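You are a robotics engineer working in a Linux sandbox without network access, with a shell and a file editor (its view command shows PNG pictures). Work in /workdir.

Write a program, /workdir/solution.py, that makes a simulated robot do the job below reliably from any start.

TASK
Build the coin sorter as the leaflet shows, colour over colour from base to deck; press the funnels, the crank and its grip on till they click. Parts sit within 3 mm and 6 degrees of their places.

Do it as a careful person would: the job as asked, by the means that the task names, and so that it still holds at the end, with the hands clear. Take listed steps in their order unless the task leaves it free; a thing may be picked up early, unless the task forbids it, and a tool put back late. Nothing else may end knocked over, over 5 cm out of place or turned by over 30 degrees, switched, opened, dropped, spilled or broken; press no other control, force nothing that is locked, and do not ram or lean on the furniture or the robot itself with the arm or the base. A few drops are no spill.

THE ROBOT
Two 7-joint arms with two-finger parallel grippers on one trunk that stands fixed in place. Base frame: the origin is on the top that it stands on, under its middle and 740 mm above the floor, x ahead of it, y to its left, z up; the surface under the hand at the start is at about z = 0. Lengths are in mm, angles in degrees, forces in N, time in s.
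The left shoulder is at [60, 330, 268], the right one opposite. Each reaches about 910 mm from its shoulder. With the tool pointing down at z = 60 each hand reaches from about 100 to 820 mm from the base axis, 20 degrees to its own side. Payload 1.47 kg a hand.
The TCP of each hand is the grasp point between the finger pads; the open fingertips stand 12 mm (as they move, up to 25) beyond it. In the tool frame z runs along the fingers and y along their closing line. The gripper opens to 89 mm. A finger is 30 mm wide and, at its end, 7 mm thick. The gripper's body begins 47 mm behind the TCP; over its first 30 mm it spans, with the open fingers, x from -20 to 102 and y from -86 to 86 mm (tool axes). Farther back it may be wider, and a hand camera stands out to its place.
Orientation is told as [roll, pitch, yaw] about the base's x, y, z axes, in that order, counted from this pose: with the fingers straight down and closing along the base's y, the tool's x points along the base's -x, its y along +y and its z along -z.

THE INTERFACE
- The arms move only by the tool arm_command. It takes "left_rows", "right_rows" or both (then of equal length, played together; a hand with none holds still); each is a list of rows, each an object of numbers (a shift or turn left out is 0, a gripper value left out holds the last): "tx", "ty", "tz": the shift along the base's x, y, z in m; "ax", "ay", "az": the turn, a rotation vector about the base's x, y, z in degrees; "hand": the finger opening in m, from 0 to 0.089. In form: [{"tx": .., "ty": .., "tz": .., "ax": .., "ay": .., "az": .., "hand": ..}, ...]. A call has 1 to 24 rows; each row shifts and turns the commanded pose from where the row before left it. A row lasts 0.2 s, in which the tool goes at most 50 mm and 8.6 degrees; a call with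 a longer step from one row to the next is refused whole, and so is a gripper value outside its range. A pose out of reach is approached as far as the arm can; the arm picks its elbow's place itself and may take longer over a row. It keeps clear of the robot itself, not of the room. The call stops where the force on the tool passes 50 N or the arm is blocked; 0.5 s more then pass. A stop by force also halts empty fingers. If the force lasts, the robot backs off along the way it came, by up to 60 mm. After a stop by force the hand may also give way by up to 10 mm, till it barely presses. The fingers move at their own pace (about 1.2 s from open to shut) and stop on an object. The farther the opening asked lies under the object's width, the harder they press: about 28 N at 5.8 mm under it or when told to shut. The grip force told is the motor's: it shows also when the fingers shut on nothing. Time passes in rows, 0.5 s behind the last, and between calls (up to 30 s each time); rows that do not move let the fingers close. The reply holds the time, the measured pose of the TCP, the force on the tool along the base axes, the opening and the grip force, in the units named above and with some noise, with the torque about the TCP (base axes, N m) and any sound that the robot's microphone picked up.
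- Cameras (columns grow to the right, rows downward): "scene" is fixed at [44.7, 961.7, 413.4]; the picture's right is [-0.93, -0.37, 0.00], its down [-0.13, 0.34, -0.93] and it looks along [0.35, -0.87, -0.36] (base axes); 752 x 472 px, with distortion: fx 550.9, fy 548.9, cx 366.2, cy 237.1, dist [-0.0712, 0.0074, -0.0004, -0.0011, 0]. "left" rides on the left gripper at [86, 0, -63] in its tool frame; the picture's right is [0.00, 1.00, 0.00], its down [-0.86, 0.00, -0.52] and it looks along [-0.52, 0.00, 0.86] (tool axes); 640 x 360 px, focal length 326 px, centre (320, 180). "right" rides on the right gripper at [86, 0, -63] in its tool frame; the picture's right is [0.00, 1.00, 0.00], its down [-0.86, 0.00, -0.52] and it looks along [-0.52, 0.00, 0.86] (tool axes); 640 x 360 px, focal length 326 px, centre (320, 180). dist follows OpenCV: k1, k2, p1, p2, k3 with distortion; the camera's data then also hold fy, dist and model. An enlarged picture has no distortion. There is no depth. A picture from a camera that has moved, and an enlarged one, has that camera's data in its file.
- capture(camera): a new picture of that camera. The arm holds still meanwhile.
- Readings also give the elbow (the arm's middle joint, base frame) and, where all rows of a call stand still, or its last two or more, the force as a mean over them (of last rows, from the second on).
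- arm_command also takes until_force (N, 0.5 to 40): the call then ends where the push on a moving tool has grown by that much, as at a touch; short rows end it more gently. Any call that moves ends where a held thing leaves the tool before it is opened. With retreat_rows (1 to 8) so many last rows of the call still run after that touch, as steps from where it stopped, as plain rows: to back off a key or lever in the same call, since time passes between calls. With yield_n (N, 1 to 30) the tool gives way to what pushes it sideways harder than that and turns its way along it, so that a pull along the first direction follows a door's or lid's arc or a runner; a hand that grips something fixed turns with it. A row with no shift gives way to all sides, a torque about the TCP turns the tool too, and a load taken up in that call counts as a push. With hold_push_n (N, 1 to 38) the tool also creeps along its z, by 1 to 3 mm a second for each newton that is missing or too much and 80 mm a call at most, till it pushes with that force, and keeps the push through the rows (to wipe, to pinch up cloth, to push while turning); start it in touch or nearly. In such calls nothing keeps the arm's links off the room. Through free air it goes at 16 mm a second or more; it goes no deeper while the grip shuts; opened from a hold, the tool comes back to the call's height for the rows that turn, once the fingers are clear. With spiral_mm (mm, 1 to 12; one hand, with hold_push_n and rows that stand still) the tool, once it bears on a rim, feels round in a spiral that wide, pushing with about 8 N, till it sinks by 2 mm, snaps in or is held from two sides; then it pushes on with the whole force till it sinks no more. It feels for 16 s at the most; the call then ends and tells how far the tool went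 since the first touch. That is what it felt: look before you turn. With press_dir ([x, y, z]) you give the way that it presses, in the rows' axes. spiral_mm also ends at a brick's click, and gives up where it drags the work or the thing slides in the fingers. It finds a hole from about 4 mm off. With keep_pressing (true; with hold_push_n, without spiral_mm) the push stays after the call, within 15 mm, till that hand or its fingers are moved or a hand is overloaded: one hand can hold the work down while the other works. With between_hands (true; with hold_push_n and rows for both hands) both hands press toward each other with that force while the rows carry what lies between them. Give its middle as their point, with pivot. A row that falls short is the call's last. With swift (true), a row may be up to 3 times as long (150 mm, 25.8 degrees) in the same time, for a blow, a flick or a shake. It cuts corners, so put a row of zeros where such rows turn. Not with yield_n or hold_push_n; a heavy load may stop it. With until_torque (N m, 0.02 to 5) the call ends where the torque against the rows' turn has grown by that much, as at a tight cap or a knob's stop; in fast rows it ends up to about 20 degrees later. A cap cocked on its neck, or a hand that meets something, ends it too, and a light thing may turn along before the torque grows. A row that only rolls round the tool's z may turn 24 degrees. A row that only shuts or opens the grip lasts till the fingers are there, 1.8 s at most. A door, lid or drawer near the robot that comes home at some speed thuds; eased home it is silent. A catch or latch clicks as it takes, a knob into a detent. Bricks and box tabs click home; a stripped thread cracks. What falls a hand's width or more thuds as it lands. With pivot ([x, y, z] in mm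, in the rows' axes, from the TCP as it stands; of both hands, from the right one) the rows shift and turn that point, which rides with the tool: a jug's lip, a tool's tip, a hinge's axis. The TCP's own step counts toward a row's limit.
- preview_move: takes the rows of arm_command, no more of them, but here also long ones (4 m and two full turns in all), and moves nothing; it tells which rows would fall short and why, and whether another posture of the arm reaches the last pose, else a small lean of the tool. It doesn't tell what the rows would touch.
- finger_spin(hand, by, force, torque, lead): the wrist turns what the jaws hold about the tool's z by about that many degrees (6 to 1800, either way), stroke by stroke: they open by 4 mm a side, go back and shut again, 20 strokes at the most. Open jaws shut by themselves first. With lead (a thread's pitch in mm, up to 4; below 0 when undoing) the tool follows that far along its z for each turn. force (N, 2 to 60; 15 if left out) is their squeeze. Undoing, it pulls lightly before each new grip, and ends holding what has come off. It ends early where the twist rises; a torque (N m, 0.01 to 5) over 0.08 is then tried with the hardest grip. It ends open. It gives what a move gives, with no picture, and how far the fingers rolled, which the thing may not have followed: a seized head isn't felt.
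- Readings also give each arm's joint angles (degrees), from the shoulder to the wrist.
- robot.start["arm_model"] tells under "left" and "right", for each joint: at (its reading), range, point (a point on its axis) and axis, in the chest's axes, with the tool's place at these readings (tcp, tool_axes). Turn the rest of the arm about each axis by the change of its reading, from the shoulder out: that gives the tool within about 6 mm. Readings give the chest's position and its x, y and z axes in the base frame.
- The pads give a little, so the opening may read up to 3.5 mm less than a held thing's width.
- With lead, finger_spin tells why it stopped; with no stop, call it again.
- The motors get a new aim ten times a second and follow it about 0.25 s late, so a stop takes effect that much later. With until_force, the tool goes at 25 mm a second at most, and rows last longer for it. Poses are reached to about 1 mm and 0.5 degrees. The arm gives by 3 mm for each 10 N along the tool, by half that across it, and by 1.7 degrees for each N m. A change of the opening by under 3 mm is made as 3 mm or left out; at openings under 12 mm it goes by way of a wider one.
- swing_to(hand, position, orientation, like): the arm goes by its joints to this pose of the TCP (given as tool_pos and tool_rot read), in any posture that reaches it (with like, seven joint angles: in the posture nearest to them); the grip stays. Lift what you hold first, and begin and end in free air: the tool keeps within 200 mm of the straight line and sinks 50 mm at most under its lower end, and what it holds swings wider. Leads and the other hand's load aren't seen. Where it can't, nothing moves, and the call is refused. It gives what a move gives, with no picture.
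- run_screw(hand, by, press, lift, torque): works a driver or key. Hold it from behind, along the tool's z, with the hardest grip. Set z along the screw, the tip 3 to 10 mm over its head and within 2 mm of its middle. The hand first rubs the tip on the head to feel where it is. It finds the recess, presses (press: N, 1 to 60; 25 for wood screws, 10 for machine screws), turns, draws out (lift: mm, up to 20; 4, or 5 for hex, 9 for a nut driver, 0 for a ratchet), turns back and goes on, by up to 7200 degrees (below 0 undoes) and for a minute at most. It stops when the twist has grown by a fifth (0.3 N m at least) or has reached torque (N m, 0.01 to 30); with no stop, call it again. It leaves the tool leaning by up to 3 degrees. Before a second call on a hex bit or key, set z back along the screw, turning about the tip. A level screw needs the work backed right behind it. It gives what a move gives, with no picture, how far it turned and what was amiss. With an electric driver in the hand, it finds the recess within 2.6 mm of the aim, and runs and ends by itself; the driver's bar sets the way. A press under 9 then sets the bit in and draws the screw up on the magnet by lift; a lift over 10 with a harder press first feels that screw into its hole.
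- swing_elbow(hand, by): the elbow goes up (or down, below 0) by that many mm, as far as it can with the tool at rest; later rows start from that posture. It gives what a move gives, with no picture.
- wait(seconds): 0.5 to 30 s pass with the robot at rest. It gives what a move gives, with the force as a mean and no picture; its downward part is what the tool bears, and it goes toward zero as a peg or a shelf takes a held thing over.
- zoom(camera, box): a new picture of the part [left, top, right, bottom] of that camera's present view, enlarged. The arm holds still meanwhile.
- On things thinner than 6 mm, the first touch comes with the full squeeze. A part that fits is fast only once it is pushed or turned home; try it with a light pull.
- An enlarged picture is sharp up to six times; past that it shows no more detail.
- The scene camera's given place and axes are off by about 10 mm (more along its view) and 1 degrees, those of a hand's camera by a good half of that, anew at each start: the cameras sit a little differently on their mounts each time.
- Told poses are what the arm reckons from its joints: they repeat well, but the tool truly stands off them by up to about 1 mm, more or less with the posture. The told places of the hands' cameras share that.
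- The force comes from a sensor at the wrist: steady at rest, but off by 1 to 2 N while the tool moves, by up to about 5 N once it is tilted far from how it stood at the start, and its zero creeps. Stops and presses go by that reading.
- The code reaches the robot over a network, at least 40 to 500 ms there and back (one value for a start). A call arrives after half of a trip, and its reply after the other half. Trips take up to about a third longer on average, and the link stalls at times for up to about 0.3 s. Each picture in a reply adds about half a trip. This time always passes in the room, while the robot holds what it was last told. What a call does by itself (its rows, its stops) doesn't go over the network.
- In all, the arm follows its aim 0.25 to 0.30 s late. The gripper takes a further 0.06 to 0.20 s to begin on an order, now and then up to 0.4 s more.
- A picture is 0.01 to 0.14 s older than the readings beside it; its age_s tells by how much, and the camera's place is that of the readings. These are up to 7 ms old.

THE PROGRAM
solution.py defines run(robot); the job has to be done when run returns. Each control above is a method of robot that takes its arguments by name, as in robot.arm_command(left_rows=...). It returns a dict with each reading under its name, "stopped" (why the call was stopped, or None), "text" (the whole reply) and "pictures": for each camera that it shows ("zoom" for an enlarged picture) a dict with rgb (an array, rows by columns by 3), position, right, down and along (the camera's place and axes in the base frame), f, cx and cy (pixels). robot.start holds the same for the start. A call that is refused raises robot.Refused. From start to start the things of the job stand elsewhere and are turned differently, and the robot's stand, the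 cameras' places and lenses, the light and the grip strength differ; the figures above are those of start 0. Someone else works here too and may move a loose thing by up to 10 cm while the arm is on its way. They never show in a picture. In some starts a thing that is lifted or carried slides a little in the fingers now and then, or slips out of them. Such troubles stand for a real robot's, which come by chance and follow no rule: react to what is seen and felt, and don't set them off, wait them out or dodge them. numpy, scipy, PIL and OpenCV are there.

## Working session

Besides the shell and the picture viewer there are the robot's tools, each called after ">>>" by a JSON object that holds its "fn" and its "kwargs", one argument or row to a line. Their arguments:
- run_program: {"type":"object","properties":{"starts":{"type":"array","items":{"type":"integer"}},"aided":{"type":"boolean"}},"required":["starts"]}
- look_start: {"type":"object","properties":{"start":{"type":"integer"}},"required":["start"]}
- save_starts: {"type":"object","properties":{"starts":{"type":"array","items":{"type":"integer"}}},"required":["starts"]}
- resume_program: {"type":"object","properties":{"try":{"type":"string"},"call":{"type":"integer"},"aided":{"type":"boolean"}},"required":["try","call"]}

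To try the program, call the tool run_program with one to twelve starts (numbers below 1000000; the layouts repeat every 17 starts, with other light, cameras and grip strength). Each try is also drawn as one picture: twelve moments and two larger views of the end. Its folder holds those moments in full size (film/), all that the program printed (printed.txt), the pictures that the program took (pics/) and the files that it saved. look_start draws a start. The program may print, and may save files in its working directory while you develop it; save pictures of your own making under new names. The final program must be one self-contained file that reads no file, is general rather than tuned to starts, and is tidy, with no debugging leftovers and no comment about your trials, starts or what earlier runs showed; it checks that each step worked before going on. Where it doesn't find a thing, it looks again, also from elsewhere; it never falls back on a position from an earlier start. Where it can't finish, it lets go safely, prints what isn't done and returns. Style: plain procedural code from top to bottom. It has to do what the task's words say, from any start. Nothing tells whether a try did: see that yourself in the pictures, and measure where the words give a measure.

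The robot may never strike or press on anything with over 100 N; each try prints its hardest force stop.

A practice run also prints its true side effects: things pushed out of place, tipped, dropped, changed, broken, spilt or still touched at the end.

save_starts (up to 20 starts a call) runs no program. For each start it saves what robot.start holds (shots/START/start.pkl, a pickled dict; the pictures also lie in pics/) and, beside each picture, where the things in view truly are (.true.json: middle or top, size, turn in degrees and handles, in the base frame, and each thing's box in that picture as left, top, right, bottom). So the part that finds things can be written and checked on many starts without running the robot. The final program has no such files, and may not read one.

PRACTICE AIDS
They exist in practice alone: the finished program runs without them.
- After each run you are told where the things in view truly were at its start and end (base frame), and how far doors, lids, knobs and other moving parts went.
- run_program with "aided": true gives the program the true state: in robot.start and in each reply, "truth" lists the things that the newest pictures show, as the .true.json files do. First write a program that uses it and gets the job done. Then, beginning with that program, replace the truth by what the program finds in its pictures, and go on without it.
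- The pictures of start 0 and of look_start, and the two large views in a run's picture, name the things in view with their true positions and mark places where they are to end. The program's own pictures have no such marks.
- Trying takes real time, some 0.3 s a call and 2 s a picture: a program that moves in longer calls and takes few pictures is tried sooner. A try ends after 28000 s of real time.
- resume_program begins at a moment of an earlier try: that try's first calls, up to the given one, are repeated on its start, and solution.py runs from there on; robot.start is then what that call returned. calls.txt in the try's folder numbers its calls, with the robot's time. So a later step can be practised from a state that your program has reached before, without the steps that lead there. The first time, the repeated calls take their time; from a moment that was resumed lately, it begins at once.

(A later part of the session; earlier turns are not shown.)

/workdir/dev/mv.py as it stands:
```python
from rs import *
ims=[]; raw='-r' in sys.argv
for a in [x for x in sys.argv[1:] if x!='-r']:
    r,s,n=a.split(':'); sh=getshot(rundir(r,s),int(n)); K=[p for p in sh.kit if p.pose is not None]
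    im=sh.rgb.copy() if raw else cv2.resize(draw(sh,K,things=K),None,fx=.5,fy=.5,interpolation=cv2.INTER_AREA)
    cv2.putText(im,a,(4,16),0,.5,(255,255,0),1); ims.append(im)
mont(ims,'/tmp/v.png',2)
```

>>> {"fn": "run_program", "kwargs": {
  "starts": [102,103,106,107,108,109,110,111,112,113]
}}

```text
start 102: the program ran to its end; ended at 2148 s after 1173 calls; force stops 0; side effects: none; picture: runs/017_start102/film.png
truly, at the start (base frame, mm): sorter base middle [345.0, 90.0, 11.0], turned -90.0 degrees; dime sorting tube middle [360.0, -58.0, 40.0], turned 50.0 degrees; cent sorting tube middle [464.0, -150.0, 32.0], turned 115.0 degrees; nickel sorting tube middle [335.0, -284.0, 40.0], turned -90.0 degrees; quarter sorting tube middle [364.0, -124.0, 40.0], turned 73.0 degrees; sorter pillar middle [407.0, -86.0, 64.0], turned -90.0 degrees; sorter pillar middle [407.0, -152.0, 64.0], turned -90.0 degrees; sorter pillar middle [407.0, -218.0, 64.0], turned -90.0 degrees; sorter pillar middle [407.0, -284.0, 64.0], turned -90.0 degrees; sorting deck middle [430.0, 435.0, 37.0], turned -90.0 degrees; hopper ring middle [268.0, 293.0, 26.0], turned -90.0 degrees; star wheel middle [222.0, 480.0, 36.0], turned -18.0 degrees; dime funnel middle [257.0, -138.0, 21.0], turned -147.0 degrees; nickel funnel middle [251.0, -64.0, 21.0], turned -166.0 degrees; sorter crank middle [411.0, 302.0, 19.0], turned -6.0 degrees; crank grip middle [492.0, 41.0, 11.0], turned 12.0 degrees
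truly, at the end (base frame, mm): sorter base middle [351.0, 69.0, 11.0], turned -86.0 degrees; dime sorting tube middle [319.0, 97.0, 41.0], turned 108.0 degrees; nickel sorting tube middle [383.0, 40.0, 41.0], turned -35.0 degrees; quarter sorting tube middle [379.0, 100.0, 41.0], turned 113.0 degrees; sorter pillar middle [283.0, -9.0, 64.0], turned -76.0 degrees; sorter pillar middle [419.0, 146.0, 64.0], turned -53.0 degrees; sorter pillar middle [274.0, 137.0, 64.0], turned -31.0 degrees; sorter pillar middle [428.0, 0.0, 64.0], turned -53.0 degrees; sorting deck middle [352.0, 68.0, 124.0], turned -86.0 degrees; hopper ring middle [245.0, 200.0, 62.0], turned 2.0 degrees; star wheel middle [248.0, 210.0, 62.0], turned -156.0 degrees; dime funnel middle [319.0, 97.0, 78.0], turned -102.0 degrees; cent funnel middle [323.0, 36.0, 78.0], turned 4.0 degrees; nickel funnel middle [383.0, 40.0, 78.0], turned -168.0 degrees; quarter funnel middle [379.0, 100.0, 78.0], turned 120.0 degrees; sorter crank middle [251.0, 185.0, 37.0], turned 177.0 degrees
Setback: the grip does not lie as it did.
Setback: the grip does not sit right.
Setback: the grip does not go in.
Setback: the grip does not go in.
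Setback: the crank is not to be found.
Setback: the grip is not to be found.
Stopped: the grip could not be put in.
Not done: the grip is not in place.

start 103: the program ran to its end; ended at 1070 s after 718 calls; force stops 0; side effects: none; picture: runs/017_start103/film.png
truly, at the start (base frame, mm): sorter base middle [286.0, 31.0, 11.0], turned -169.0 degrees; dime sorting tube middle [355.0, -145.0, 40.0], turned -9.0 degrees; cent sorting tube middle [462.0, -158.0, 32.0], turned -5.0 degrees; nickel sorting tube middle [335.0, -334.0, 40.0], turned -90.0 degrees; quarter sorting tube middle [324.0, -228.0, 40.0], turned -24.0 degrees; sorter pillar middle [407.0, -136.0, 64.0], turned -90.0 degrees; sorter pillar middle [407.0, -202.0, 64.0], turned -90.0 degrees; sorter pillar middle [407.0, -268.0, 64.0], turned -90.0 degrees; sorter pillar middle [407.0, -334.0, 64.0], turned -90.0 degrees; sorting deck middle [430.0, 385.0, 37.0], turned -90.0 degrees; hopper ring middle [268.0, 243.0, 26.0], turned -90.0 degrees; star wheel middle [201.0, 380.0, 36.0], turned -5.0 degrees; dime funnel middle [263.0, -202.0, 21.0], turned -90.0 degrees; cent funnel middle [172.0, -228.0, 13.0], turned -63.0 degrees; nickel funnel middle [213.0, -132.0, 18.0], turned -115.0 degrees; quarter funnel middle [247.0, -300.0, 21.0], turned -170.0 degrees
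truly, at the end (base frame, mm): sorter base middle [286.0, 31.0, 11.0], turned -169.0 degrees; nickel sorting tube middle [262.0, -5.0, 41.0], turned -77.0 degrees; quarter sorting tube middle [321.0, 7.0, 41.0], turned -8.0 degrees; sorter pillar middle [372.0, -26.0, 64.0], turned -75.0 degrees; sorter pillar middle [200.0, 87.0, 64.0], turned -28.0 degrees; sorter pillar middle [229.0, -55.0, 64.0], turned -60.0 degrees; sorter pillar middle [343.0, 116.0, 64.0], turned -28.0 degrees; sorting deck middle [286.0, 30.0, 124.0], turned -169.0 degrees; hopper ring middle [287.0, 30.0, 131.0], turned 15.0 degrees; star wheel middle [286.0, 30.0, 141.0], turned 10.0 degrees; dime funnel middle [309.0, 66.0, 78.0], turned -65.0 degrees; cent funnel middle [250.0, 54.0, 78.0], turned -93.0 degrees; nickel funnel middle [262.0, -5.0, 78.0], turned 166.0 degrees; quarter funnel middle [321.0, 7.0, 78.0], turned -64.0 degrees; sorter crank middle [264.0, 26.0, 168.0], turned -169.0 degrees; crank grip middle [243.0, 21.0, 184.0], turned 14.0 degrees
The coin sorter is built.

start 106: the program ran to its end; ended at 1307 s after 828 calls; force stops 0; side effects: none; picture: runs/017_start106/film.png
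truly, at the start (base frame, mm): sorter base middle [286.0, 139.0, 11.0], turned -98.0 degrees; dime sorting tube middle [337.0, -227.0, 40.0], turned 51.0 degrees; cent sorting tube middle [343.0, -7.0, 40.0], turned 11.0 degrees; nickel sorting tube middle [267.0, -49.0, 40.0], turned -155.0 degrees; quarter sorting tube middle [488.0, -147.0, 16.0], turned 86.0 degrees; sorter pillar middle [407.0, -36.0, 64.0], turned -90.0 degrees; sorter pillar middle [407.0, -102.0, 64.0], turned -90.0 degrees; sorter pillar middle [407.0, -168.0, 64.0], turned -90.0 degrees; sorter pillar middle [407.0, -234.0, 64.0], turned -90.0 degrees; sorting deck middle [430.0, 485.0, 37.0], turned -90.0 degrees; hopper ring middle [259.0, 351.0, 26.0], turned 173.0 degrees; star wheel middle [260.0, 510.0, 36.0], turned -90.0 degrees; dime funnel middle [263.0, -102.0, 21.0], turned -90.0 degrees; cent funnel middle [269.0, -187.0, 21.0], turned -10.0 degrees; nickel funnel middle [350.0, -99.0, 21.0], turned -55.0 degrees; quarter funnel middle [137.0, -221.0, 13.0], turned 48.0 degrees
truly, at the end (base frame, mm): sorter base middle [286.0, 139.0, 11.0], turned -98.0 degrees; dime sorting tube middle [261.0, 173.0, 41.0], turned 104.0 degrees; cent sorting tube middle [253.0, 113.0, 41.0], turned 21.0 degrees; nickel sorting tube middle [312.0, 105.0, 41.0], turned -150.0 degrees; quarter sorting tube middle [320.0, 165.0, 41.0], turned 83.0 degrees; sorter pillar middle [224.0, 221.0, 64.0], turned -51.0 degrees; sorter pillar middle [350.0, 57.0, 64.0], turned -68.0 degrees; sorter pillar middle [205.0, 76.0, 64.0], turned -48.0 degrees; sorter pillar middle [369.0, 201.0, 64.0], turned -124.0 degrees; sorting deck middle [287.0, 139.0, 124.0], turned -98.0 degrees; hopper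 ring middle [287.0, 139.0, 131.0], turned -118.0 degrees; star wheel middle [287.0, 139.0, 141.0], turned 170.0 degrees; dime funnel middle [261.0, 173.0, 78.0], turned -52.0 degrees; cent funnel middle [253.0, 113.0, 78.0], turned -20.0 degrees; nickel funnel middle [312.0, 105.0, 78.0], turned -35.0 degrees; quarter funnel middle [320.0, 165.0, 78.0], turned -21.0 degrees
Setback: the orange tube cannot be reached.
Setback: the blue funnel does not lie as it did.
The coin sorter is built.

start 107: the program ran to its end; ended at 1901 s after 1208 calls; force stops 0; side effects: none; picture: runs/017_start107/film.png
truly, at the start (base frame, mm): sorter base middle [381.0, 35.0, 11.0], turned 106.0 degrees; dime sorting tube middle [495.0, -104.0, 13.0], turned 93.0 degrees; cent sorting tube middle [460.0, -214.0, 32.0], turned 146.0 degrees; nickel sorting tube middle [350.0, -265.0, 40.0], turned 110.0 degrees; quarter sorting tube middle [337.0, -204.0, 40.0], turned -91.0 degrees; sorter pillar middle [410.0, -139.0, 64.0], turned -91.0 degrees; sorter pillar middle [409.0, -205.0, 64.0], turned -91.0 degrees; sorter pillar middle [407.0, -271.0, 64.0], turned -91.0 degrees; sorter pillar middle [406.0, -337.0, 64.0], turned -91.0 degrees; sorting deck middle [424.0, 384.0, 37.0], turned -91.0 degrees; hopper ring middle [261.0, 243.0, 26.0], turned -91.0 degrees; star wheel middle [218.0, 438.0, 36.0], turned -30.0 degrees; dime funnel middle [345.0, -133.0, 21.0], turned 72.0 degrees; nickel funnel middle [236.0, -138.0, 21.0], turned 92.0 degrees; quarter funnel middle [251.0, -228.0, 21.0], turned -56.0 degrees; sorter crank middle [412.0, 248.0, 19.0], turned -95.0 degrees
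truly, at the end (base frame, mm): sorter base middle [381.0, 35.0, 11.0], turned 106.0 degrees; dime sorting tube middle [418.0, 15.0, 41.0], turned 16.0 degrees; cent sorting tube middle [402.0, 73.0, 41.0], turned -147.0 degrees; nickel sorting tube middle [344.0, 56.0, 41.0], turned 107.0 degrees; quarter sorting tube middle [361.0, -1.0, 41.0], turned -88.0 degrees; sorter pillar middle [331.0, -55.0, 64.0], turned 50.0 degrees; sorter pillar middle [431.0, 125.0, 64.0], turned -46.0 degrees; sorter pillar middle [291.0, 85.0, 64.0], turned 1.0 degrees; sorter pillar middle [471.0, -14.0, 64.0], turned -44.0 degrees; sorting deck middle [424.0, 384.0, 37.0], turned -91.0 degrees; hopper ring middle [261.0, 243.0, 26.0], turned -91.0 degrees; star wheel middle [218.0, 438.0, 36.0], turned -30.0 degrees; dime funnel middle [418.0, 15.0, 78.0], turned 91.0 degrees; cent funnel middle [402.0, 73.0, 78.0], turned -179.0 degrees; nickel funnel middle [344.0, 56.0, 78.0], turned 144.0 degrees; quarter funnel middle [361.0, -1.0, 78.0], turned 44.0 degrees
Setback: the green tube cannot be reached.
Setback: the right hand was stopped on its way.
Setback: the right hand was stopped on its way.
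Setback: the red tube is not to be found.
Setback: the red tube does not lie as it did.
Setback: the right hand was stopped on its way.
Setback: the pillar does not go in.
Setback: the pillar cannot be reached.
Setback: the pillar does not go in.
Setback: the pillar cannot be reached.
Setback: the pillar cannot be reached.
Setback: the pillar cannot be reached.
Setback: the pillar cannot be reached.
Stopped: the pillar could not be put in.
Not done: the pillar is not in place; the deck is not in place; the hopper ring is not in place; the star wheel is not in place; the crank is not in place; the grip is not in place.

start 108: the program ran to its end; ended at 1244 s after 809 calls; force stops 0; side effects: none; picture: runs/017_start108/film.png
truly, at the start (base frame, mm): sorter base middle [344.0, 133.0, 11.0], turned -95.0 degrees; dime sorting tube middle [338.0, -221.0, 40.0], turned -143.0 degrees; cent sorting tube middle [357.0, -153.0, 40.0], turned -1.0 degrees; nickel sorting tube middle [491.0, -60.0, 14.0], turned -88.0 degrees; quarter sorting tube middle [207.0, -79.0, 32.0], turned 157.0 degrees; sorter pillar middle [407.0, -36.0, 64.0], turned -90.0 degrees; sorter pillar middle [407.0, -102.0, 64.0], turned -90.0 degrees; sorter pillar middle [407.0, -168.0, 64.0], turned -90.0 degrees; sorter pillar middle [407.0, -234.0, 64.0], turned -90.0 degrees; sorting deck middle [431.0, 498.0, 37.0], turned -91.0 degrees; hopper ring middle [266.0, 376.0, 26.0], turned -2.0 degrees; star wheel middle [242.0, 533.0, 36.0], turned 49.0 degrees; dime funnel middle [258.0, -14.0, 21.0], turned 95.0 degrees; cent funnel middle [160.0, -192.0, 13.0], turned -62.0 degrees; nickel funnel middle [461.0, -235.0, 17.0], turned 14.0 degrees; quarter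 funnel middle [263.0, -168.0, 21.0], turned -90.0 degrees
truly, at the end (base frame, mm): sorter base middle [344.0, 133.0, 11.0], turned -95.0 degrees; dime sorting tube middle [317.0, 166.0, 41.0], turned -95.0 degrees; cent sorting tube middle [312.0, 106.0, 41.0], turned 38.0 degrees; nickel sorting tube middle [371.0, 101.0, 41.0], turned -4.0 degrees; quarter sorting tube middle [377.0, 160.0, 41.0], turned -134.0 degrees; sorter pillar middle [265.0, 67.0, 64.0], turned -62.0 degrees; sorter pillar middle [410.0, 54.0, 64.0], turned -61.0 degrees; sorter pillar middle [278.0, 212.0, 64.0], turned -41.0 degrees; sorter pillar middle [423.0, 199.0, 64.0], turned -43.0 degrees; sorting deck middle [344.0, 134.0, 124.0], turned -95.0 degrees; hopper ring middle [344.0, 134.0, 131.0], turned 13.0 degrees; star wheel middle [345.0, 134.0, 141.0], turned -5.0 degrees; dime funnel middle [317.0, 166.0, 78.0], turned 118.0 degrees; cent funnel middle [312.0, 106.0, 78.0], turned -34.0 degrees; nickel funnel middle [371.0, 101.0, 78.0], turned 59.0 degrees; quarter funnel middle [377.0, 160.0, 78.0], turned -123.0 degrees
Setback: the grip cannot be set aside.
Setback: the hopper ring does not lie as it did.
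The coin sorter is built.

start 109: the program ran to its end; ended at 383 s after 214 calls; force stops 0; side effects: none; picture: runs/017_start109/film.png
truly, at the start (base frame, mm): sorter base middle [423.0, 30.0, 11.0], turned 4.0 degrees; dime sorting tube middle [483.0, -303.0, 13.0], turned 86.0 degrees; cent sorting tube middle [503.0, -203.0, 13.0], turned 87.0 degrees; nickel sorting tube middle [335.0, -334.0, 40.0], turned -90.0 degrees; quarter sorting tube middle [334.0, -170.0, 40.0], turned -67.0 degrees; sorter pillar middle [407.0, -136.0, 64.0], turned -90.0 degrees; sorter pillar middle [407.0, -202.0, 64.0], turned -90.0 degrees; sorter pillar middle [407.0, -268.0, 64.0], turned -90.0 degrees; sorter pillar middle [407.0, -334.0, 64.0], turned -90.0 degrees; sorting deck middle [430.0, 385.0, 37.0], turned -90.0 degrees; hopper ring middle [268.0, 243.0, 26.0], turned -90.0 degrees; star wheel middle [260.0, 410.0, 36.0], turned -90.0 degrees; dime funnel middle [319.0, -263.0, 21.0], turned -4.0 degrees; cent funnel middle [282.0, -337.0, 21.0], turned 4.0 degrees; nickel funnel middle [275.0, -110.0, 21.0], turned -3.0 degrees; quarter funnel middle [177.0, -327.0, 13.0], turned -112.0 degrees
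truly, at the end (base frame, mm): sorter base middle [423.0, 30.0, 11.0], turned 4.0 degrees; dime sorting tube middle [483.0, -303.0, 13.0], turned 86.0 degrees; cent sorting tube middle [503.0, -203.0, 13.0], turned 87.0 degrees; nickel sorting tube middle [451.0, 62.0, 41.0], turned -51.0 degrees; quarter sorting tube middle [391.0, 58.0, 41.0], turned -29.0 degrees; sorter pillar middle [407.0, -136.0, 64.0], turned -90.0 degrees; sorter pillar middle [407.0, -202.0, 64.0], turned -90.0 degrees; sorter pillar middle [407.0, -268.0, 64.0], turned -90.0 degrees; sorter pillar middle [407.0, -334.0, 64.0], turned -90.0 degrees; sorting deck middle [430.0, 385.0, 37.0], turned -90.0 degrees; hopper ring middle [268.0, 243.0, 26.0], turned -90.0 degrees; star wheel middle [260.0, 410.0, 36.0], turned -90.0 degrees; dime funnel middle [319.0, -263.0, 21.0], turned -4.0 degrees; cent funnel middle [282.0, -337.0, 21.0], turned 4.0 degrees; nickel funnel middle [275.0, -110.0, 21.0], turned -3.0 degrees; quarter funnel middle [177.0, -327.0, 13.0], turned -112.0 degrees
Setback: the green tube cannot be reached.
Setback: the red tube cannot be reached.
Setback: the green tube cannot be reached.
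Setback: the red tube cannot be reached.
Setback: the green tube cannot be reached.
Setback: the red tube cannot be reached.
Setback: the green tube cannot be reached.
Setback: the red tube cannot be reached.
Setback: the green tube cannot be reached.
Setback: the red tube cannot be reached.
Setback: the green tube cannot be reached.
Setback: the red tube cannot be reached.
Stopped: the green tube could not be put in.
Not done: the green tube is not in place; the red tube is not in place; the green funnel is not in place; the red funnel is not in place; the blue funnel is not in place; the orange funnel is not in place; the pillar is not in place; the pillar is not in place; the pillar is not in place; the pillar is not in place; the deck is not in place; the hopper ring is not in place; the star wheel is not in place; the crank is not in place; the grip is not in place.

start 110: the program ran to its end; ended at 2577 s after 1711 calls; force stops 0; side effects: none; picture: runs/017_start110/film.png
truly, at the start (base frame, mm): sorter base middle [299.0, 146.0, 11.0], turned 99.0 degrees; dime sorting tube middle [343.0, -37.0, 40.0], turned 29.0 degrees; cent sorting tube middle [461.0, -12.0, 32.0], turned -147.0 degrees; nickel sorting tube middle [335.0, -234.0, 40.0], turned -90.0 degrees; quarter sorting tube middle [335.0, -102.0, 40.0], turned -90.0 degrees; sorter pillar middle [407.0, -36.0, 64.0], turned -90.0 degrees; sorter pillar middle [407.0, -102.0, 64.0], turned -90.0 degrees; sorter pillar middle [407.0, -168.0, 64.0], turned -90.0 degrees; sorter pillar middle [407.0, -234.0, 64.0], turned -90.0 degrees; sorting deck middle [430.0, 485.0, 37.0], turned -90.0 degrees; hopper ring middle [268.0, 343.0, 26.0], turned -90.0 degrees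; star wheel middle [214.0, 531.0, 36.0], turned 115.0 degrees; dime funnel middle [263.0, -102.0, 21.0], turned -90.0 degrees; cent funnel middle [264.0, -181.0, 21.0], turned 151.0 degrees; nickel funnel middle [243.0, -3.0, 21.0], turned 3.0 degrees; quarter funnel middle [148.0, -153.0, 13.0], turned 137.0 degrees
truly, at the end (base frame, mm): sorter base middle [301.0, 146.0, 11.0], turned 98.0 degrees; cent sorting tube middle [326.0, 180.0, 41.0], turned -152.0 degrees; nickel sorting tube middle [267.0, 171.0, 41.0], turned -34.0 degrees; sorter pillar middle [384.0, 84.0, 64.0], turned -70.0 degrees; sorter pillar middle [218.0, 207.0, 64.0], turned -70.0 degrees; sorter pillar middle [362.0, 228.0, 64.0], turned -23.0 degrees; sorting deck middle [302.0, 145.0, 124.0], turned 98.0 degrees; hopper ring middle [302.0, 145.0, 131.0], turned -48.0 degrees; star wheel middle [302.0, 145.0, 141.0], turned -3.0 degrees; cent funnel middle [326.0, 180.0, 78.0], turned -168.0 degrees; nickel funnel middle [267.0, 171.0, 78.0], turned 43.0 degrees; sorter crank middle [303.0, 167.0, 168.0], turned 86.0 degrees; crank grip middle [526.0, 229.0, 10.0], turned -143.0 degrees; hopper parts board middle [360.0, 425.0, 10.0], turned -90.0 degrees; tube parts board middle [335.0, -135.0, 10.0], turned -90.0 degrees
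Setback: the left arm was stopped on its way.
Setback: the grip does not go in.
Setback: the grip does not go in.
Setback: the grip does not go in.
Setback: the grip does not go in.
Setback: the grip does not go in.
Setback: the grip does not lie as it did.
Stopped: the grip could not be put in.
Not done: the grip is not in place.

start 111: the program ran to its end; ended at 1701 s after 1144 calls; force stops 0; side effects: none; picture: runs/017_start111/film.png
truly, at the start (base frame, mm): sorter base middle [282.0, 140.0, 11.0], turned -9.0 degrees; dime sorting tube middle [485.0, -198.0, 12.0], turned -89.0 degrees; cent sorting tube middle [462.0, -73.0, 32.0], turned 119.0 degrees; nickel sorting tube middle [302.0, -222.0, 40.0], turned 177.0 degrees; quarter sorting tube middle [347.0, -120.0, 40.0], turned 72.0 degrees; sorter pillar middle [407.0, -36.0, 64.0], turned -90.0 degrees; sorter pillar middle [407.0, -102.0, 64.0], turned -90.0 degrees; sorter pillar middle [407.0, -168.0, 64.0], turned -90.0 degrees; sorter pillar middle [407.0, -234.0, 64.0], turned -90.0 degrees; sorting deck middle [430.0, 485.0, 37.0], turned -90.0 degrees; hopper ring middle [268.0, 343.0, 26.0], turned -90.0 degrees; star wheel middle [236.0, 538.0, 36.0], turned -156.0 degrees; dime funnel middle [330.0, -34.0, 21.0], turned 37.0 degrees; quarter funnel middle [263.0, -168.0, 21.0], turned -90.0 degrees; sorter crank middle [393.0, 293.0, 19.0], turned -155.0 degrees; crank grip middle [523.0, 177.0, 11.0], turned 161.0 degrees
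truly, at the end (base frame, mm): sorter base middle [282.0, 140.0, 11.0], turned -9.0 degrees; dime sorting tube middle [248.0, 116.0, 41.0], turned -151.0 degrees; cent sorting tube middle [307.0, 106.0, 41.0], turned 121.0 degrees; nickel sorting tube middle [317.0, 165.0, 41.0], turned -130.0 degrees; quarter sorting tube middle [257.0, 175.0, 41.0], turned 114.0 degrees; sorter pillar middle [343.0, 56.0, 64.0], turned -64.0 degrees; sorter pillar middle [222.0, 224.0, 64.0], turned -172.0 degrees; sorter pillar middle [199.0, 80.0, 64.0], turned -35.0 degrees; sorter pillar middle [367.0, 201.0, 64.0], turned -36.0 degrees; sorting deck middle [282.0, 141.0, 124.0], turned -9.0 degrees; hopper ring middle [283.0, 141.0, 131.0], turned -49.0 degrees; star wheel middle [282.0, 141.0, 141.0], turned 79.0 degrees; dime funnel middle [248.0, 116.0, 78.0], turned 61.0 degrees; cent funnel middle [307.0, 106.0, 78.0], turned -94.0 degrees; nickel funnel middle [317.0, 165.0, 78.0], turned -128.0 degrees; quarter funnel middle [257.0, 175.0, 78.0], turned -16.0 degrees
Setback: the green tube cannot be reached.
Setback: the right hand was stopped on its way.
Setback: the pillar does not go in.
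Setback: the pillar does not go in.
Setback: the left arm was stopped on its way.
The coin sorter is built.

start 112: the program ran to its end; ended at 1526 s after 870 calls; force stops 0; side effects: none; picture: runs/017_start112/film.png
truly, at the start (base frame, mm): sorter base middle [285.0, 136.0, 11.0], turned 83.0 degrees; dime sorting tube middle [335.0, -168.0, 40.0], turned -90.0 degrees; cent sorting tube middle [459.0, -127.0, 32.0], turned -149.0 degrees; nickel sorting tube middle [493.0, -209.0, 14.0], turned 86.0 degrees; quarter sorting tube middle [315.0, -114.0, 40.0], turned -96.0 degrees; sorter pillar middle [407.0, -36.0, 64.0], turned -90.0 degrees; sorter pillar middle [407.0, -102.0, 64.0], turned -90.0 degrees; sorter pillar middle [407.0, -168.0, 64.0], turned -90.0 degrees; sorter pillar middle [407.0, -234.0, 64.0], turned -90.0 degrees; sorting deck middle [430.0, 485.0, 37.0], turned -90.0 degrees; hopper ring middle [261.0, 370.0, 26.0], turned 88.0 degrees; star wheel middle [260.0, 510.0, 36.0], turned -90.0 degrees; dime funnel middle [263.0, -102.0, 21.0], turned -90.0 degrees; cent funnel middle [82.0, -185.0, 13.0], turned -178.0 degrees; nickel funnel middle [240.0, -31.0, 21.0], turned -157.0 degrees; quarter funnel middle [240.0, -221.0, 21.0], turned 79.0 degrees
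truly, at the end (base frame, mm): sorter base middle [285.0, 136.0, 11.0], turned 83.0 degrees; dime sorting tube middle [311.0, 102.0, 41.0], turned -70.0 degrees; cent sorting tube middle [319.0, 162.0, 41.0], turned -121.0 degrees; nickel sorting tube middle [259.0, 170.0, 41.0], turned -20.0 degrees; quarter sorting tube middle [252.0, 110.0, 41.0], turned -89.0 degrees; sorter pillar middle [222.0, 217.0, 64.0], turned -47.0 degrees; sorter pillar middle [367.0, 199.0, 64.0], turned -67.0 degrees; sorter pillar middle [204.0, 72.0, 64.0], turned -48.0 degrees; sorter pillar middle [349.0, 55.0, 64.0], turned -46.0 degrees; sorting deck middle [286.0, 135.0, 124.0], turned 83.0 degrees; hopper ring middle [286.0, 135.0, 131.0], turned 151.0 degrees; star wheel middle [286.0, 135.0, 141.0], turned 173.0 degrees; dime funnel middle [311.0, 102.0, 78.0], turned -57.0 degrees; cent funnel middle [319.0, 162.0, 78.0], turned 31.0 degrees; nickel funnel middle [259.0, 170.0, 78.0], turned -110.0 degrees; quarter funnel middle [252.0, 110.0, 78.0], turned 146.0 degrees
Setback: the blue tube cannot be reached.
Setback: the left hand was stopped on its way.
The coin sorter is built.

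start 113: the program ran to its end; ended at 1216 s after 749 calls; force stops 0; side effects: none; picture: runs/017_start113/film.png
truly, at the start (base frame, mm): sorter base middle [372.0, 144.0, 11.0], turned -82.0 degrees; dime sorting tube middle [314.0, -126.0, 40.0], turned 90.0 degrees; cent sorting tube middle [464.0, -215.0, 32.0], turned 75.0 degrees; nickel sorting tube middle [335.0, -234.0, 40.0], turned -90.0 degrees; quarter sorting tube middle [485.0, -58.0, 15.0], turned -92.0 degrees; sorter pillar middle [407.0, -36.0, 64.0], turned -90.0 degrees; sorter pillar middle [407.0, -102.0, 64.0], turned -90.0 degrees; sorter pillar middle [407.0, -168.0, 64.0], turned -90.0 degrees; sorter pillar middle [407.0, -234.0, 64.0], turned -90.0 degrees; sorting deck middle [430.0, 485.0, 37.0], turned -90.0 degrees; hopper ring middle [227.0, 371.0, 26.0], turned 91.0 degrees; star wheel middle [260.0, 510.0, 36.0], turned -90.0 degrees; dime funnel middle [263.0, -102.0, 21.0], turned -90.0 degrees; cent funnel middle [155.0, -215.0, 13.0], turned 72.0 degrees; nickel funnel middle [310.0, -10.0, 21.0], turned -104.0 degrees; quarter funnel middle [244.0, -168.0, 21.0], turned -120.0 degrees
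truly, at the end (base frame, mm): sorter base middle [372.0, 144.0, 11.0], turned -82.0 degrees; dime sorting tube middle [338.0, 170.0, 41.0], turned 127.0 degrees; cent sorting tube middle [346.0, 111.0, 41.0], turned 120.0 degrees; nickel sorting tube middle [405.0, 119.0, 41.0], turned -44.0 degrees; quarter sorting tube middle [397.0, 178.0, 41.0], turned 37.0 degrees; sorter pillar middle [290.0, 207.0, 64.0], turned -8.0 degrees; sorter pillar middle [310.0, 62.0, 64.0], turned -63.0 degrees; sorter pillar middle [407.0, -168.0, 64.0], turned -90.0 degrees; sorter pillar middle [434.0, 227.0, 64.0], turned 72.0 degrees; sorting deck middle [430.0, 485.0, 37.0], turned -90.0 degrees; hopper ring middle [227.0, 371.0, 26.0], turned 91.0 degrees; star wheel middle [260.0, 510.0, 36.0], turned -90.0 degrees; dime funnel middle [338.0, 170.0, 78.0], turned -53.0 degrees; cent funnel middle [346.0, 111.0, 78.0], turned -35.0 degrees; nickel funnel middle [405.0, 119.0, 78.0], turned -74.0 degrees; quarter funnel middle [397.0, 178.0, 78.0], turned 37.0 degrees
Setback: the grip does not lie as it did.
Setback: the orange tube cannot be reached.
Setback: the pillar does not go in.
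Setback: the pillar cannot be reached.
Setback: the pillar cannot be reached.
Setback: the pillar cannot be reached.
Setback: the pillar cannot be reached.
Setback: the pillar cannot be reached.
Setback: the pillar cannot be reached.
Stopped: the pillar could not be put in.
Not done: the pillar is not in place; the deck is not in place; the hopper ring is not in place; the star wheel is not in place; the crank is not in place; the grip is not in place.
```

```bash
cd /workdir/runs; sed -n '/do_step grip/,$p' 017_start102/log.txt | grep -v " bear \(12\|18\|24\)" | cut -c1-185 | head -75
```

```text
1014.7 #674  > do_step grip
1014.7 #674   plan_transfer grip = plan right c163 tool <[ 476.9 -379.6   28.6] z[   0    0 -100] a-149.9> q[-92. -30.  79. 132.  34.  59. 117.]  [3s]
1028.7 #679   follow grip shot107 = True q0.92 <[ 491.6 -371.5   11.4] z[-86 -51   0] a81.9> 
1035.1 #682   follow grip shot108 = False q0.36 <[ 491.6 -371.5   11.4] z[-86 -51   0] a81.9> 
1035.1 #682  do_step grip !! the grip does not lie as it did
1035.1 #682  > withdraw right
1039.3 #685  > locate grip
1049.6 #692   check_loose_parts  = None ['grip'] 
1049.6 #692   find grip 109-110 (0.68,<[ 491.9 -371.6   10. ] z[-87 -49   0] a119.6>) [2s]
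1062.8 #699   inspect grip = True shot112 q0.84 <[ 491.9 -371.    10.7] z[-86 -51   0] a30.3> 
1062.8 #699  locate grip = True  [4s]
1062.8 #699  > do_step grip
1062.8 #699   plan_transfer grip = plan right c153 tool <[ 476.8 -379.8   27.6] z[   0    0 -100] a30.3> q[-93. -33.  80. 131.  38.  61. -66.]  
1071.9 #704   follow grip shot113 = True q0.84 <[ 492.3 -371.    11.5] z[-87 -50   0] a-149.7> 
1078.1 #707   follow grip shot114 = True q0.84 <[ 492.1 -371.1   11.2] z[-87 -50   0] a29.7> 
1092.8 #715   carry right = <[347.5  45.1 170.3] z[  0   0 100] a90.9> [-70. -13.  92. 153. 115.  91.  29.] 
1094.7 #718   measure_load shot115 d [-0.3 -0.1  0.1] [-0.   0.3 -0.2] share 0.90 fits 1 w 20.4
1094.7 #718   measure_anchor crank = True 0.80 <[345.9  89.8 157.1] z[  0   0 100] a-89.6> 
1099.2 #721       | arm_command stopped in row 8 (right hand): touch 
1100.3 #722      bear 6: at [346.8  28.9 193.8] aim [346.5  28.9 193.6] F [ 0.  -0.2  0. ] w 20.4
1115.8 #738      bear 27: at [347.2  28.4 185.4] aim [345.9  27.3 178.8] F [-2.4 -2.4 14.8] w 20.4
1116.7 #739       | arm_command heard: snap 
1118.6 #741   push_home <[346.5  28.9 185.9] z[ -2 100   1] a122.1> = True <[346.9  28.1 184.9] z[ -2 100   1] a108.8>snap 
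1123.8 #746   measure_anchor crank = True 0.84 <[345.8  91.9 157.5] z[  0   0 100] a-88.7> 
1123.8 #746   sits_right grip (shot116) = False q0.58 off [ 4.1 -0.1 -2.1] (4.62,0.00) 
1135.0 #754   measure_anchor crank = True 0.84 <[345.2  90.5 156.8] z[  0   0 100] a-88.8> 
1135.0 #754   sits_right grip (shot117,shot118) = False q0.74 off [ 0.1  0.1 25. ] (4.24,179.99) 
1135.0 #754  do_step grip !! the grip does not sit right
1135.0 #754  > withdraw right
1138.8 #757  > do_step grip
1138.8 #757   plan_transfer grip = plan right c196 tool <[346.8  29.5 176.2] z[ -4 100   0] a-43.4> q[ -95.  -32.  105.  154.  111.  115. -156.]  [2s]
1148.4 #763   follow grip shot119 = True q0.67 <[346.7  43.  195.2] z[   0    2 -100] a92.0> 
1152.3 #766   follow grip shot120 = True q0.68 <[346.5  43.2 195.1] z[   0    2 -100] a92.0> 
1162.0 #774    REFUSED swing_to it found no way there; nothing moved [-48. -27.  69. 154. 119.  98.  42.]
1163.3 #776    REFUSED swing_to it found no way there; nothing moved [-68. -30.  90. 154. 124. 106.  36.]
1164.8 #778    REFUSED swing_to it found no way there; nothing moved [ 29.  21. -12. 125.  82. 101.  33.]
1166.5 #780    REFUSED swing_to it found no way there; nothing moved [-93. -29. 109. 141. 106. 113.  33.]
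1168.0 #781   carry right = None [ -55.  -27.   75.  154.  119.  102. -140.] 
1168.0 #781  do_step grip !! the grip does not go in
1168.0 #781  > withdraw right
1170.4 #783  > put_back right
1170.4 #783   spare_places grip = ([360. 560.   0.],[260. 580.   0.],[460. 560.   0.])  
1172.0 #784   carry right = <[346.5  43.2 195.1] z[   0    2 -100] a92.0> [ -75.  -27.   96.  153.  121.  106. -148.] 
1173.1 #786   measure_load shot121 d [-0.3 -0.   0.4] [-0.  -0.7 -0.1] share 0.65 fits 1 w 22.0
1178.2 #788      | arm_command stopped in row 15 (right hand): touch 
1183.1 #793   follow grip shot122 = True q0.69 <[346.7  42.9 194.9] z[   0    2 -100] a92.2> 
1183.1 #793  > do_step grip
1183.1 #793   plan_transfer grip = plan right c174 tool <[347.4  26.2 177.2] z[ -4 100   1] a81.0> q[-96. -35. 105. 154. 112. 120.  24.]  [2s]
1192.2 #797   follow grip shot123 = True q0.79 <[347.   43.4 192.2] z[   0    2 -100] a-87.8> 
1195.8 #800   follow grip shot124 = True q0.77 <[346.6  43.9 192.1] z[   0    2 -100] a-87.8> 
1205.6 #808    REFUSED swing_to it found no way there; nothing moved [ -69.  -23.   91.  154.  119.  100. -147.]
1208.7 #811    REFUSED swing_to it found no way there; nothing moved [ -76.   -6.   99.  152.  112.   85. -153.]
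1210.0 #813    REFUSED swing_to it found no way there; nothing moved [  32.   21.  -14.  125.   82.  101. -147.]
1211.8 #815    REFUSED swing_to it found no way there; nothing moved [ -68.  -36.   90.  155.  127.  110. -141.]
1213.8 #816   carry right = None [-38. -38.  53. 152. 119. 102.  58.] [2s]
1213.8 #816  do_step grip !! the grip does not go in
1213.8 #816  > withdraw right
1215.9 #818  > put_back right
1215.9 #818   spare_places grip = ([360. 560.   0.],[260. 580.   0.],[460. 560.   0.])  
1218.8 #819   carry right = <[346.6  43.9 192.1] z[   0    2 -100] a-87.8> [ 57.   5. -35. 151. 110.  85.  24.] 
1220.0 #821   measure_load shot125 d [0. 0. 0.] [0. 0. 0.] share 0.00 fits 10 w 22.0
1225.1 #823      | arm_command stopped in row 15 (right hand): touch 
1229.9 #828   follow grip shot126 = True q0.90 <[346.8  43.7 192.3] z[   0    2 -100] a-87.8> 
1229.9 #828  > do_step grip
1229.9 #828   plan_transfer grip = plan right c171 tool <[347.5  27.1 174.5] z[ -4 100   2] a-98.4> q[  53.   15.  -45.  153.  101.   99. -162.]  [2s]
1239.5 #832   follow grip shot127 = True q0.68 <[346.6  42.8 195.4] z[   0    2 -100] a92.2> 
1243.1 #835   follow grip shot128 = True q0.66 <[346.7  43.5 195.3] z[   0    2 -100] a92.2> 
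1256.9 #843   carry right = <[346.1  46.5 168.8] z[  0   0 100] a106.2> [ 56.  14. -38. 140.  96.  96.  30.] 
1258.8 #846   measure_load shot129 d [ 0.8  0.1 -0.1] [ 0.  -0.1 -0.2] share 0.14 fits 10 w 22.0
1258.8 #846   measure_anchor crank = False 0.14 <[345.2  90.5 156.8] z[  0   0 100] a-88.8> 
1260.2 #847   > locate_anchor crank
1270.4 #853    measure_anchor crank = False 0.15 <[345.2  90.5 156.8] z[  0   0 100] a-88.8> 
1270.4 #853    find crank 130-131 (0.33,<[410.6 228.9 157.2] z[  0   0 100] a0.3>) [5s]
1270.4 #853    measure_anchor crank = False 0.33 <[410.6 228.9 156.8] z[  0   0 100] a0.3> 
1284.0 #859    measure_anchor crank = False 0.18 <[410.6 228.9 156.8] z[  0   0 100] a0.3> 
```

```bash
cd /workdir/runs; grep -A12 "1100.3 #722" 017_start102/log.txt | cut -c1-130 | head -10; echo 110; sed -n '/do_step crank/,$p' 017_start110/log.txt | grep -v " bear \(12\|18\|24\)" | cut -c1-165 | head -62; grep -B3 "arm was stopped" 017_start11[01]/log.txt | cut -c1-260
```

```text
1100.3 #722      bear 6: at [346.8  28.9 193.8] aim [346.5  28.9 193.6] F [ 0.  -0.2  0. ] w 20.4
1102.2 #724      bear 12: at [346.9  28.8 193.5] aim [346.5  28.8 192.6] F [-0.4 -0.6  2.4] w 20.4
1104.2 #726      bear 12: at [346.4  28.5 191.3] aim [346.4  28.6 190.9] F [-0.1 -0.2 -0.1] w 20.4
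1106.1 #728      bear 12: at [346.   28.1 189.4] aim [346.4  28.5 188.9] F [-0.1 -0.2 -0.1] w 20.4
1108.0 #730      bear 12: at [346.3  28.2 187.1] aim [346.4  28.4 186.8] F [ 0.1 -0.1  0.1] w 20.4
1110.0 #732      bear 12: at [346.4  28.3 186. ] aim [346.4  28.4 184.8] F [-0.4 -0.1  3.1] w 20.4
1111.9 #734      bear 18: at [346.7  28.4 185.9] aim [346.3  28.3 183.3] F [-1.5 -1.5  6.8] w 20.4
1113.9 #736      bear 24: at [346.6  28.3 185.7] aim [346.1  27.8 181.4] F [-1.2 -1.4  8.6] w 20.4
1115.8 #738      bear 27: at [347.2  28.4 185.4] aim [345.9  27.3 178.8] F [-2.4 -2.4 14.8] w 20.4
1116.7 #739       | arm_command heard: snap 
110
1164.3 #661  > do_step crank
1164.3 #661   plan_transfer crank = plan left c42 tool <[389.3 326.9  32.8] z[   0    0 -100] a-0.1> q[ -1. -22.   1. 151.   1.  52.   0.]  
1170.0 #665   follow crank shot111 = True q0.89 <[385.1 326.3   7.8] z[  0   0 100] a0.4> 
1176.7 #668   follow crank shot112 = True q0.80 <[385.1 326.1   8.1] z[  0   0 100] a0.6> 
1192.6 #676   carry left = <[300.5 147.  158. ] z[  0   0 100] a99.4> [ 34. -34.   3. 149.   2.  65. 134.] 
1195.0 #679   measure_load shot113 d [-0.1 -0.8  0. ] [-0.2 -0.  -1.7] share 0.64 fits 1 w 22.0
1195.0 #679   measure_anchor star wheel = True 0.70 <[298.5 146.6 113.7] z[  0   0 100] a98.8> 
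1200.8 #682       | arm_command stopped in row 9 (left hand): touch 
1202.2 #683      bear 6: at [298.8 149.9 185.6] aim [298.4 150.1 185.4] F [-0.1 -0.4  0.3] w 22.0
1211.9 #691      bear 27: at [299.8 148.7 185.3] aim [297.8 150.9 174.9] F [-3.6  2.8 19. ] w 22.0
1213.0 #692       | arm_command heard: snap 
1215.3 #694   push_home <[298.4 150.1 184.9] z[  -1   -1 -100] a97.0> = True <[299.5 148.5 184.3] z[   0   -1 -100] a96.9>snap 
1221.3 #699   measure_anchor star wheel = True 0.65 <[299.  145.3 113.6] z[  0   0 100] a98.5> 
1221.3 #699   sits_right crank (shot114) = True q0.88 off [-0.2 -0.1 -1. ] (1.12,1.04) 
1221.3 #699  > do_step grip
1221.3 #699   plan_transfer grip = plan left c34 tool <[518.7 247.7  38.5] z[   0    0 -100] a119.7> q[ 22.   4. -12. 124.   1.  52. 129.]  
1227.8 #703   follow grip shot115 = True q0.99 <[516.4 247.    5.2] z[  0   0 100] a-60.3> 
1234.3 #706   follow grip shot116 = True q0.93 <[516.5 247.1   4.7] z[  0   0 100] a-60.3> 
1247.7 #713   carry left = <[292.6 188.8 169.6] z[  0   0 100] a-81.5> [ 30. -41.   1. 150.   1.  71. 129.] 
1250.1 #716   measure_load shot117 d [ 0.2 -0.9 -0.2] [ 0.2  0.4 -0. ] share 0.95 fits 1 w 20.7
1250.1 #716   measure_anchor crank = True 0.79 <[298.8 145.3 157.5] z[  0   0 100] a97.0> 
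1255.1 #719       | arm_command stopped in row 6 (left hand): touch 
1256.4 #720      bear 6: at [294.5 188.3 216.9] aim [294.4 188.7 216.9] F [0.3 0.  0.3] w 20.7
1266.0 #728      bear 27: at [295.4 187.9 217. ] aim [293.6 189.4 206.3] F [-3.4  2.5 19.6] w 20.7
1268.3 #730      bear 27: at [295.6 187.9 216.9] aim [293.  189.8 203.7] F [-3.8  2.9 23.2] w 20.7
1270.7 #732      bear 27: at [295.3 188.1 216.8] aim [292.4 190.3 202.5] F [-2.4  1.9 24.5] w 20.7
1273.1 #734      bear 27: at [295.2 187.6 214.6] aim [292.  190.6 201.6] F [-1.1  0.6 22.3] w 20.7
1275.5 #736      bear 27: at [295.3 187.5 214.5] aim [291.8 190.7 200. ] F [-1.7  1.5 24.4] w 20.7
1279.0 #739   push_home <[294.4 188.7 202.6] z[   1   -1 -100] a98.3> = False <[295.3 187.5 214.8] z[   0   -1 -100] a98.3> 
1282.1 #742   measure_load shot118 d [-0.7  0.1 -0.6] [ 0.1 -1.   0. ] share 0.72 fits 1 w 20.7
1282.1 #742   measure_anchor crank = True 0.77 <[299.5 145.5 157.3] z[  0   0 100] a96.6> 
1287.1 #745       | arm_command stopped in row 6 (left hand): touch 
1288.5 #746      bear 6: at [294.9 188.2 215.2] aim [295.2 189.2 215. ] F [ 0.2 -0.3  0.2] w 20.7
1298.1 #754      bear 27: at [296.6 187.5 215. ] aim [294.3 189.6 204.3] F [-3.7  2.4 19.6] w 20.7
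1300.5 #756      bear 27: at [296.8 187.4 214.9] aim [293.7 190.  201.8] F [-4.   2.5 23.5] w 20.7
1302.8 #758      bear 27: at [296.2 187.7 214.8] aim [293.  190.5 200.6] F [-3.8  2.3 24.4] w 20.7
1305.2 #760      bear 27: at [296.2 187.7 214.7] aim [292.4 190.9 199.7] F [-3.2  2.3 26.1] w 20.7
1308.6 #763   push_home <[295.2 189.2 201.8] z[   0    1 -100] a98.3> = False <[296.2 187.8 215. ] z[   0    1 -100] a98.3> 
1311.6 #766   measure_load shot119 d [ 1.  -0.2 -1.7] [-0.1  0.9  0. ] share 0.93 fits 1 w 20.7
1311.6 #766   measure_anchor crank = True 0.77 <[299.8 145.7 157.2] z[  0   0 100] a96.0> 
1316.6 #769       | arm_command stopped in row 5 (left hand): touch 
1317.9 #770      bear 6: at [296.9 187.9 214.8] aim [296.3 188.9 214.8] F [ 0.  -0.2  0.3] w 20.7
1327.5 #778      bear 27: at [297.8 187.6 215. ] aim [295.5 189.3 204.1] F [-3.7  2.6 19.8] w 20.7
1329.9 #780      bear 27: at [298.1 187.5 215. ] aim [294.9 189.7 201.6] F [-4.2  3.  23.6] w 20.7
1332.3 #782      bear 27: at [297.7 187.7 214.9] aim [294.2 190.2 200.5] F [-3.5  2.5 24.4] w 20.7
1334.7 #784      bear 27: at [297.7 187.7 214.8] aim [293.6 190.7 199.6] F [-3.4  2.5 26. ] w 20.7
1338.3 #787   push_home <[296.3 188.9 200. ] z[   0   -1 -100] a98.3> = False <[297.6 187.6 215. ] z[   0   -1 -100] a98.3> 
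1341.1 #790   measure_load shot120 d [ 0.5 -0.  -0.4] [-0.  -1.2  0. ] share 0.86 fits 1 w 20.7
1341.1 #790   measure_anchor crank = True 0.87 <[300.  145.3 157. ] z[  0   0 100] a95.7> 
1345.9 #793       | arm_command stopped in row 5 (left hand): touch 
1347.2 #794      bear 6: at [299.3 187.4 214.8] aim [298.4 187.7 214.8] F [0.3 0.3 0.1] w 20.7
1357.0 #802      bear 27: at [300.1 187.  214.7] aim [297.8 188.4 204.2] F [-3.4  2.7 20.2] w 20.7
1359.5 #804      bear 27: at [300.3 186.9 214.7] aim [297.2 188.9 201.9] F [-3.8  3.1 23.9] w 20.7
1362.0 #806      bear 27: at [300.  187.2 214.6] aim [296.6 189.4 200.8] F [-2.4  2.1 24.9] w 20.7
1364.4 #808      bear 27: at [300.1 187.1 214.6] aim [296.2 189.8 200.1] F [-2.3  2.  24.7] w 20.7
1368.0 #811   push_home <[298.4 187.7 199.4] z[   0    1 -100] a98.3> = False <[300.3 187.  214.7] z[   0    1 -100] a98.3> 
1370.9 #814   measure_load shot121 d [ 0.5 -0.  -0.7] [ 0.1 -0.3  0. ] share 0.95 fits 1 w 20.7
1370.9 #814   measure_anchor crank = True 0.76 <[300.3 145.5 156.9] z[  0   0 100] a95.8> 
1375.5 #817       | arm_command stopped in row 5 (left hand): touch 
1376.9 #818      bear 6: at [296.2 186.8 215. ] aim [295.7 187.3 215. ] F [-0.1  0.2  0.4] w 20.7
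1386.7 #826      bear 27: at [297.4 186.4 214.8] aim [295.  187.8 204.4] F [-3.7  1.9 18.9] w 20.7
1389.1 #828      bear 27: at [297.7 186.  214.8] aim [294.4 188.2 201.7] F [-4.3  2.7 24.2] w 20.7
017_start110/log.txt-1069.4 #603   follow star wheel shot101 = True q0.80 <[213.7 532.1   8.1] z[  0   0 100] a-154.3> 
017_start110/log.txt-1074.8 #606   follow star wheel shot102 = True q0.79 <[213.9 532.    8.3] z[  0   0 100] a-154.3> 
017_start110/log.txt-1089.2 #614       | swing_to heard: thud / stopped (left hand): the held thing left the tool thud
017_start110/log.txt:1090.6 #615   carry left !! the left arm was stopped on its way
017_start110/log.txt:1090.6 #615  do_step star wheel !! the left arm was stopped on its way
--
017_start111/log.txt-1375.9 #919   follow deck shot119 = True q0.77 <[430.1 484.   20.8] z[  0   0 100] a-89.3> 
017_start111/log.txt-1381.0 #922   follow deck shot120 = True q0.67 <[429.9 484.2  20.6] z[  0   0 100] a-89.3> 
017_start111/log.txt-1392.3 #929       | swing_to heard: thud / stopped (left hand): the held thing left the tool thud
017_start111/log.txt:1393.4 #930   carry left !! the left arm was stopped on its way
017_start111/log.txt:1393.4 #930  do_step deck !! the left arm was stopped on its way
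```

```bash
cd /workdir/dev; grep -h "find grip\|inspect grip" ../runs/017_start110/log.txt | cut -c1-150;  python mv.py 17:110:115 17:110:116 17:110:117 17:102:108 17:102:117 17:102:118 -r
```

```text
 111.5 #59   find grip 1-8 (0.51,<[518.9 247.7   1.9] z[  0   0 100] a-2.3>) [11s]
 220.6 #102  inspect grip = False shot32 q0.42 <[518.9 247.7   1.9] z[  0   0 100] a-2.3> 
 232.0 #108   find grip 33-34 (0.73,<[517.2 246.7  29.1] z[   0    0 -100] a-3.4>) [3s]
 245.5 #114   inspect grip = True shot36 q0.51 <[518.7 247.7   5.5] z[  0   0 100] a-0.3> 
2513.5 #1681  find grip 170-171 (0.73,<[534.4 218.3  10.4] z[-64  75  15] a-139.0>) [3s]
2527.7 #1688  inspect grip = True shot173 q0.58 <[535.7 217.1  10.5] z[-62  78   0] a128.5> 
2560.9 #1704  find grip 176-177 (0.83,<[535.6 216.9  10.2] z[-61  79   0] a37.4>) [2s]
2571.7 #1710  inspect grip = True shot179 q0.74 <[534.4 217.2  10.5] z[-61  79   0] a127.9> 
```

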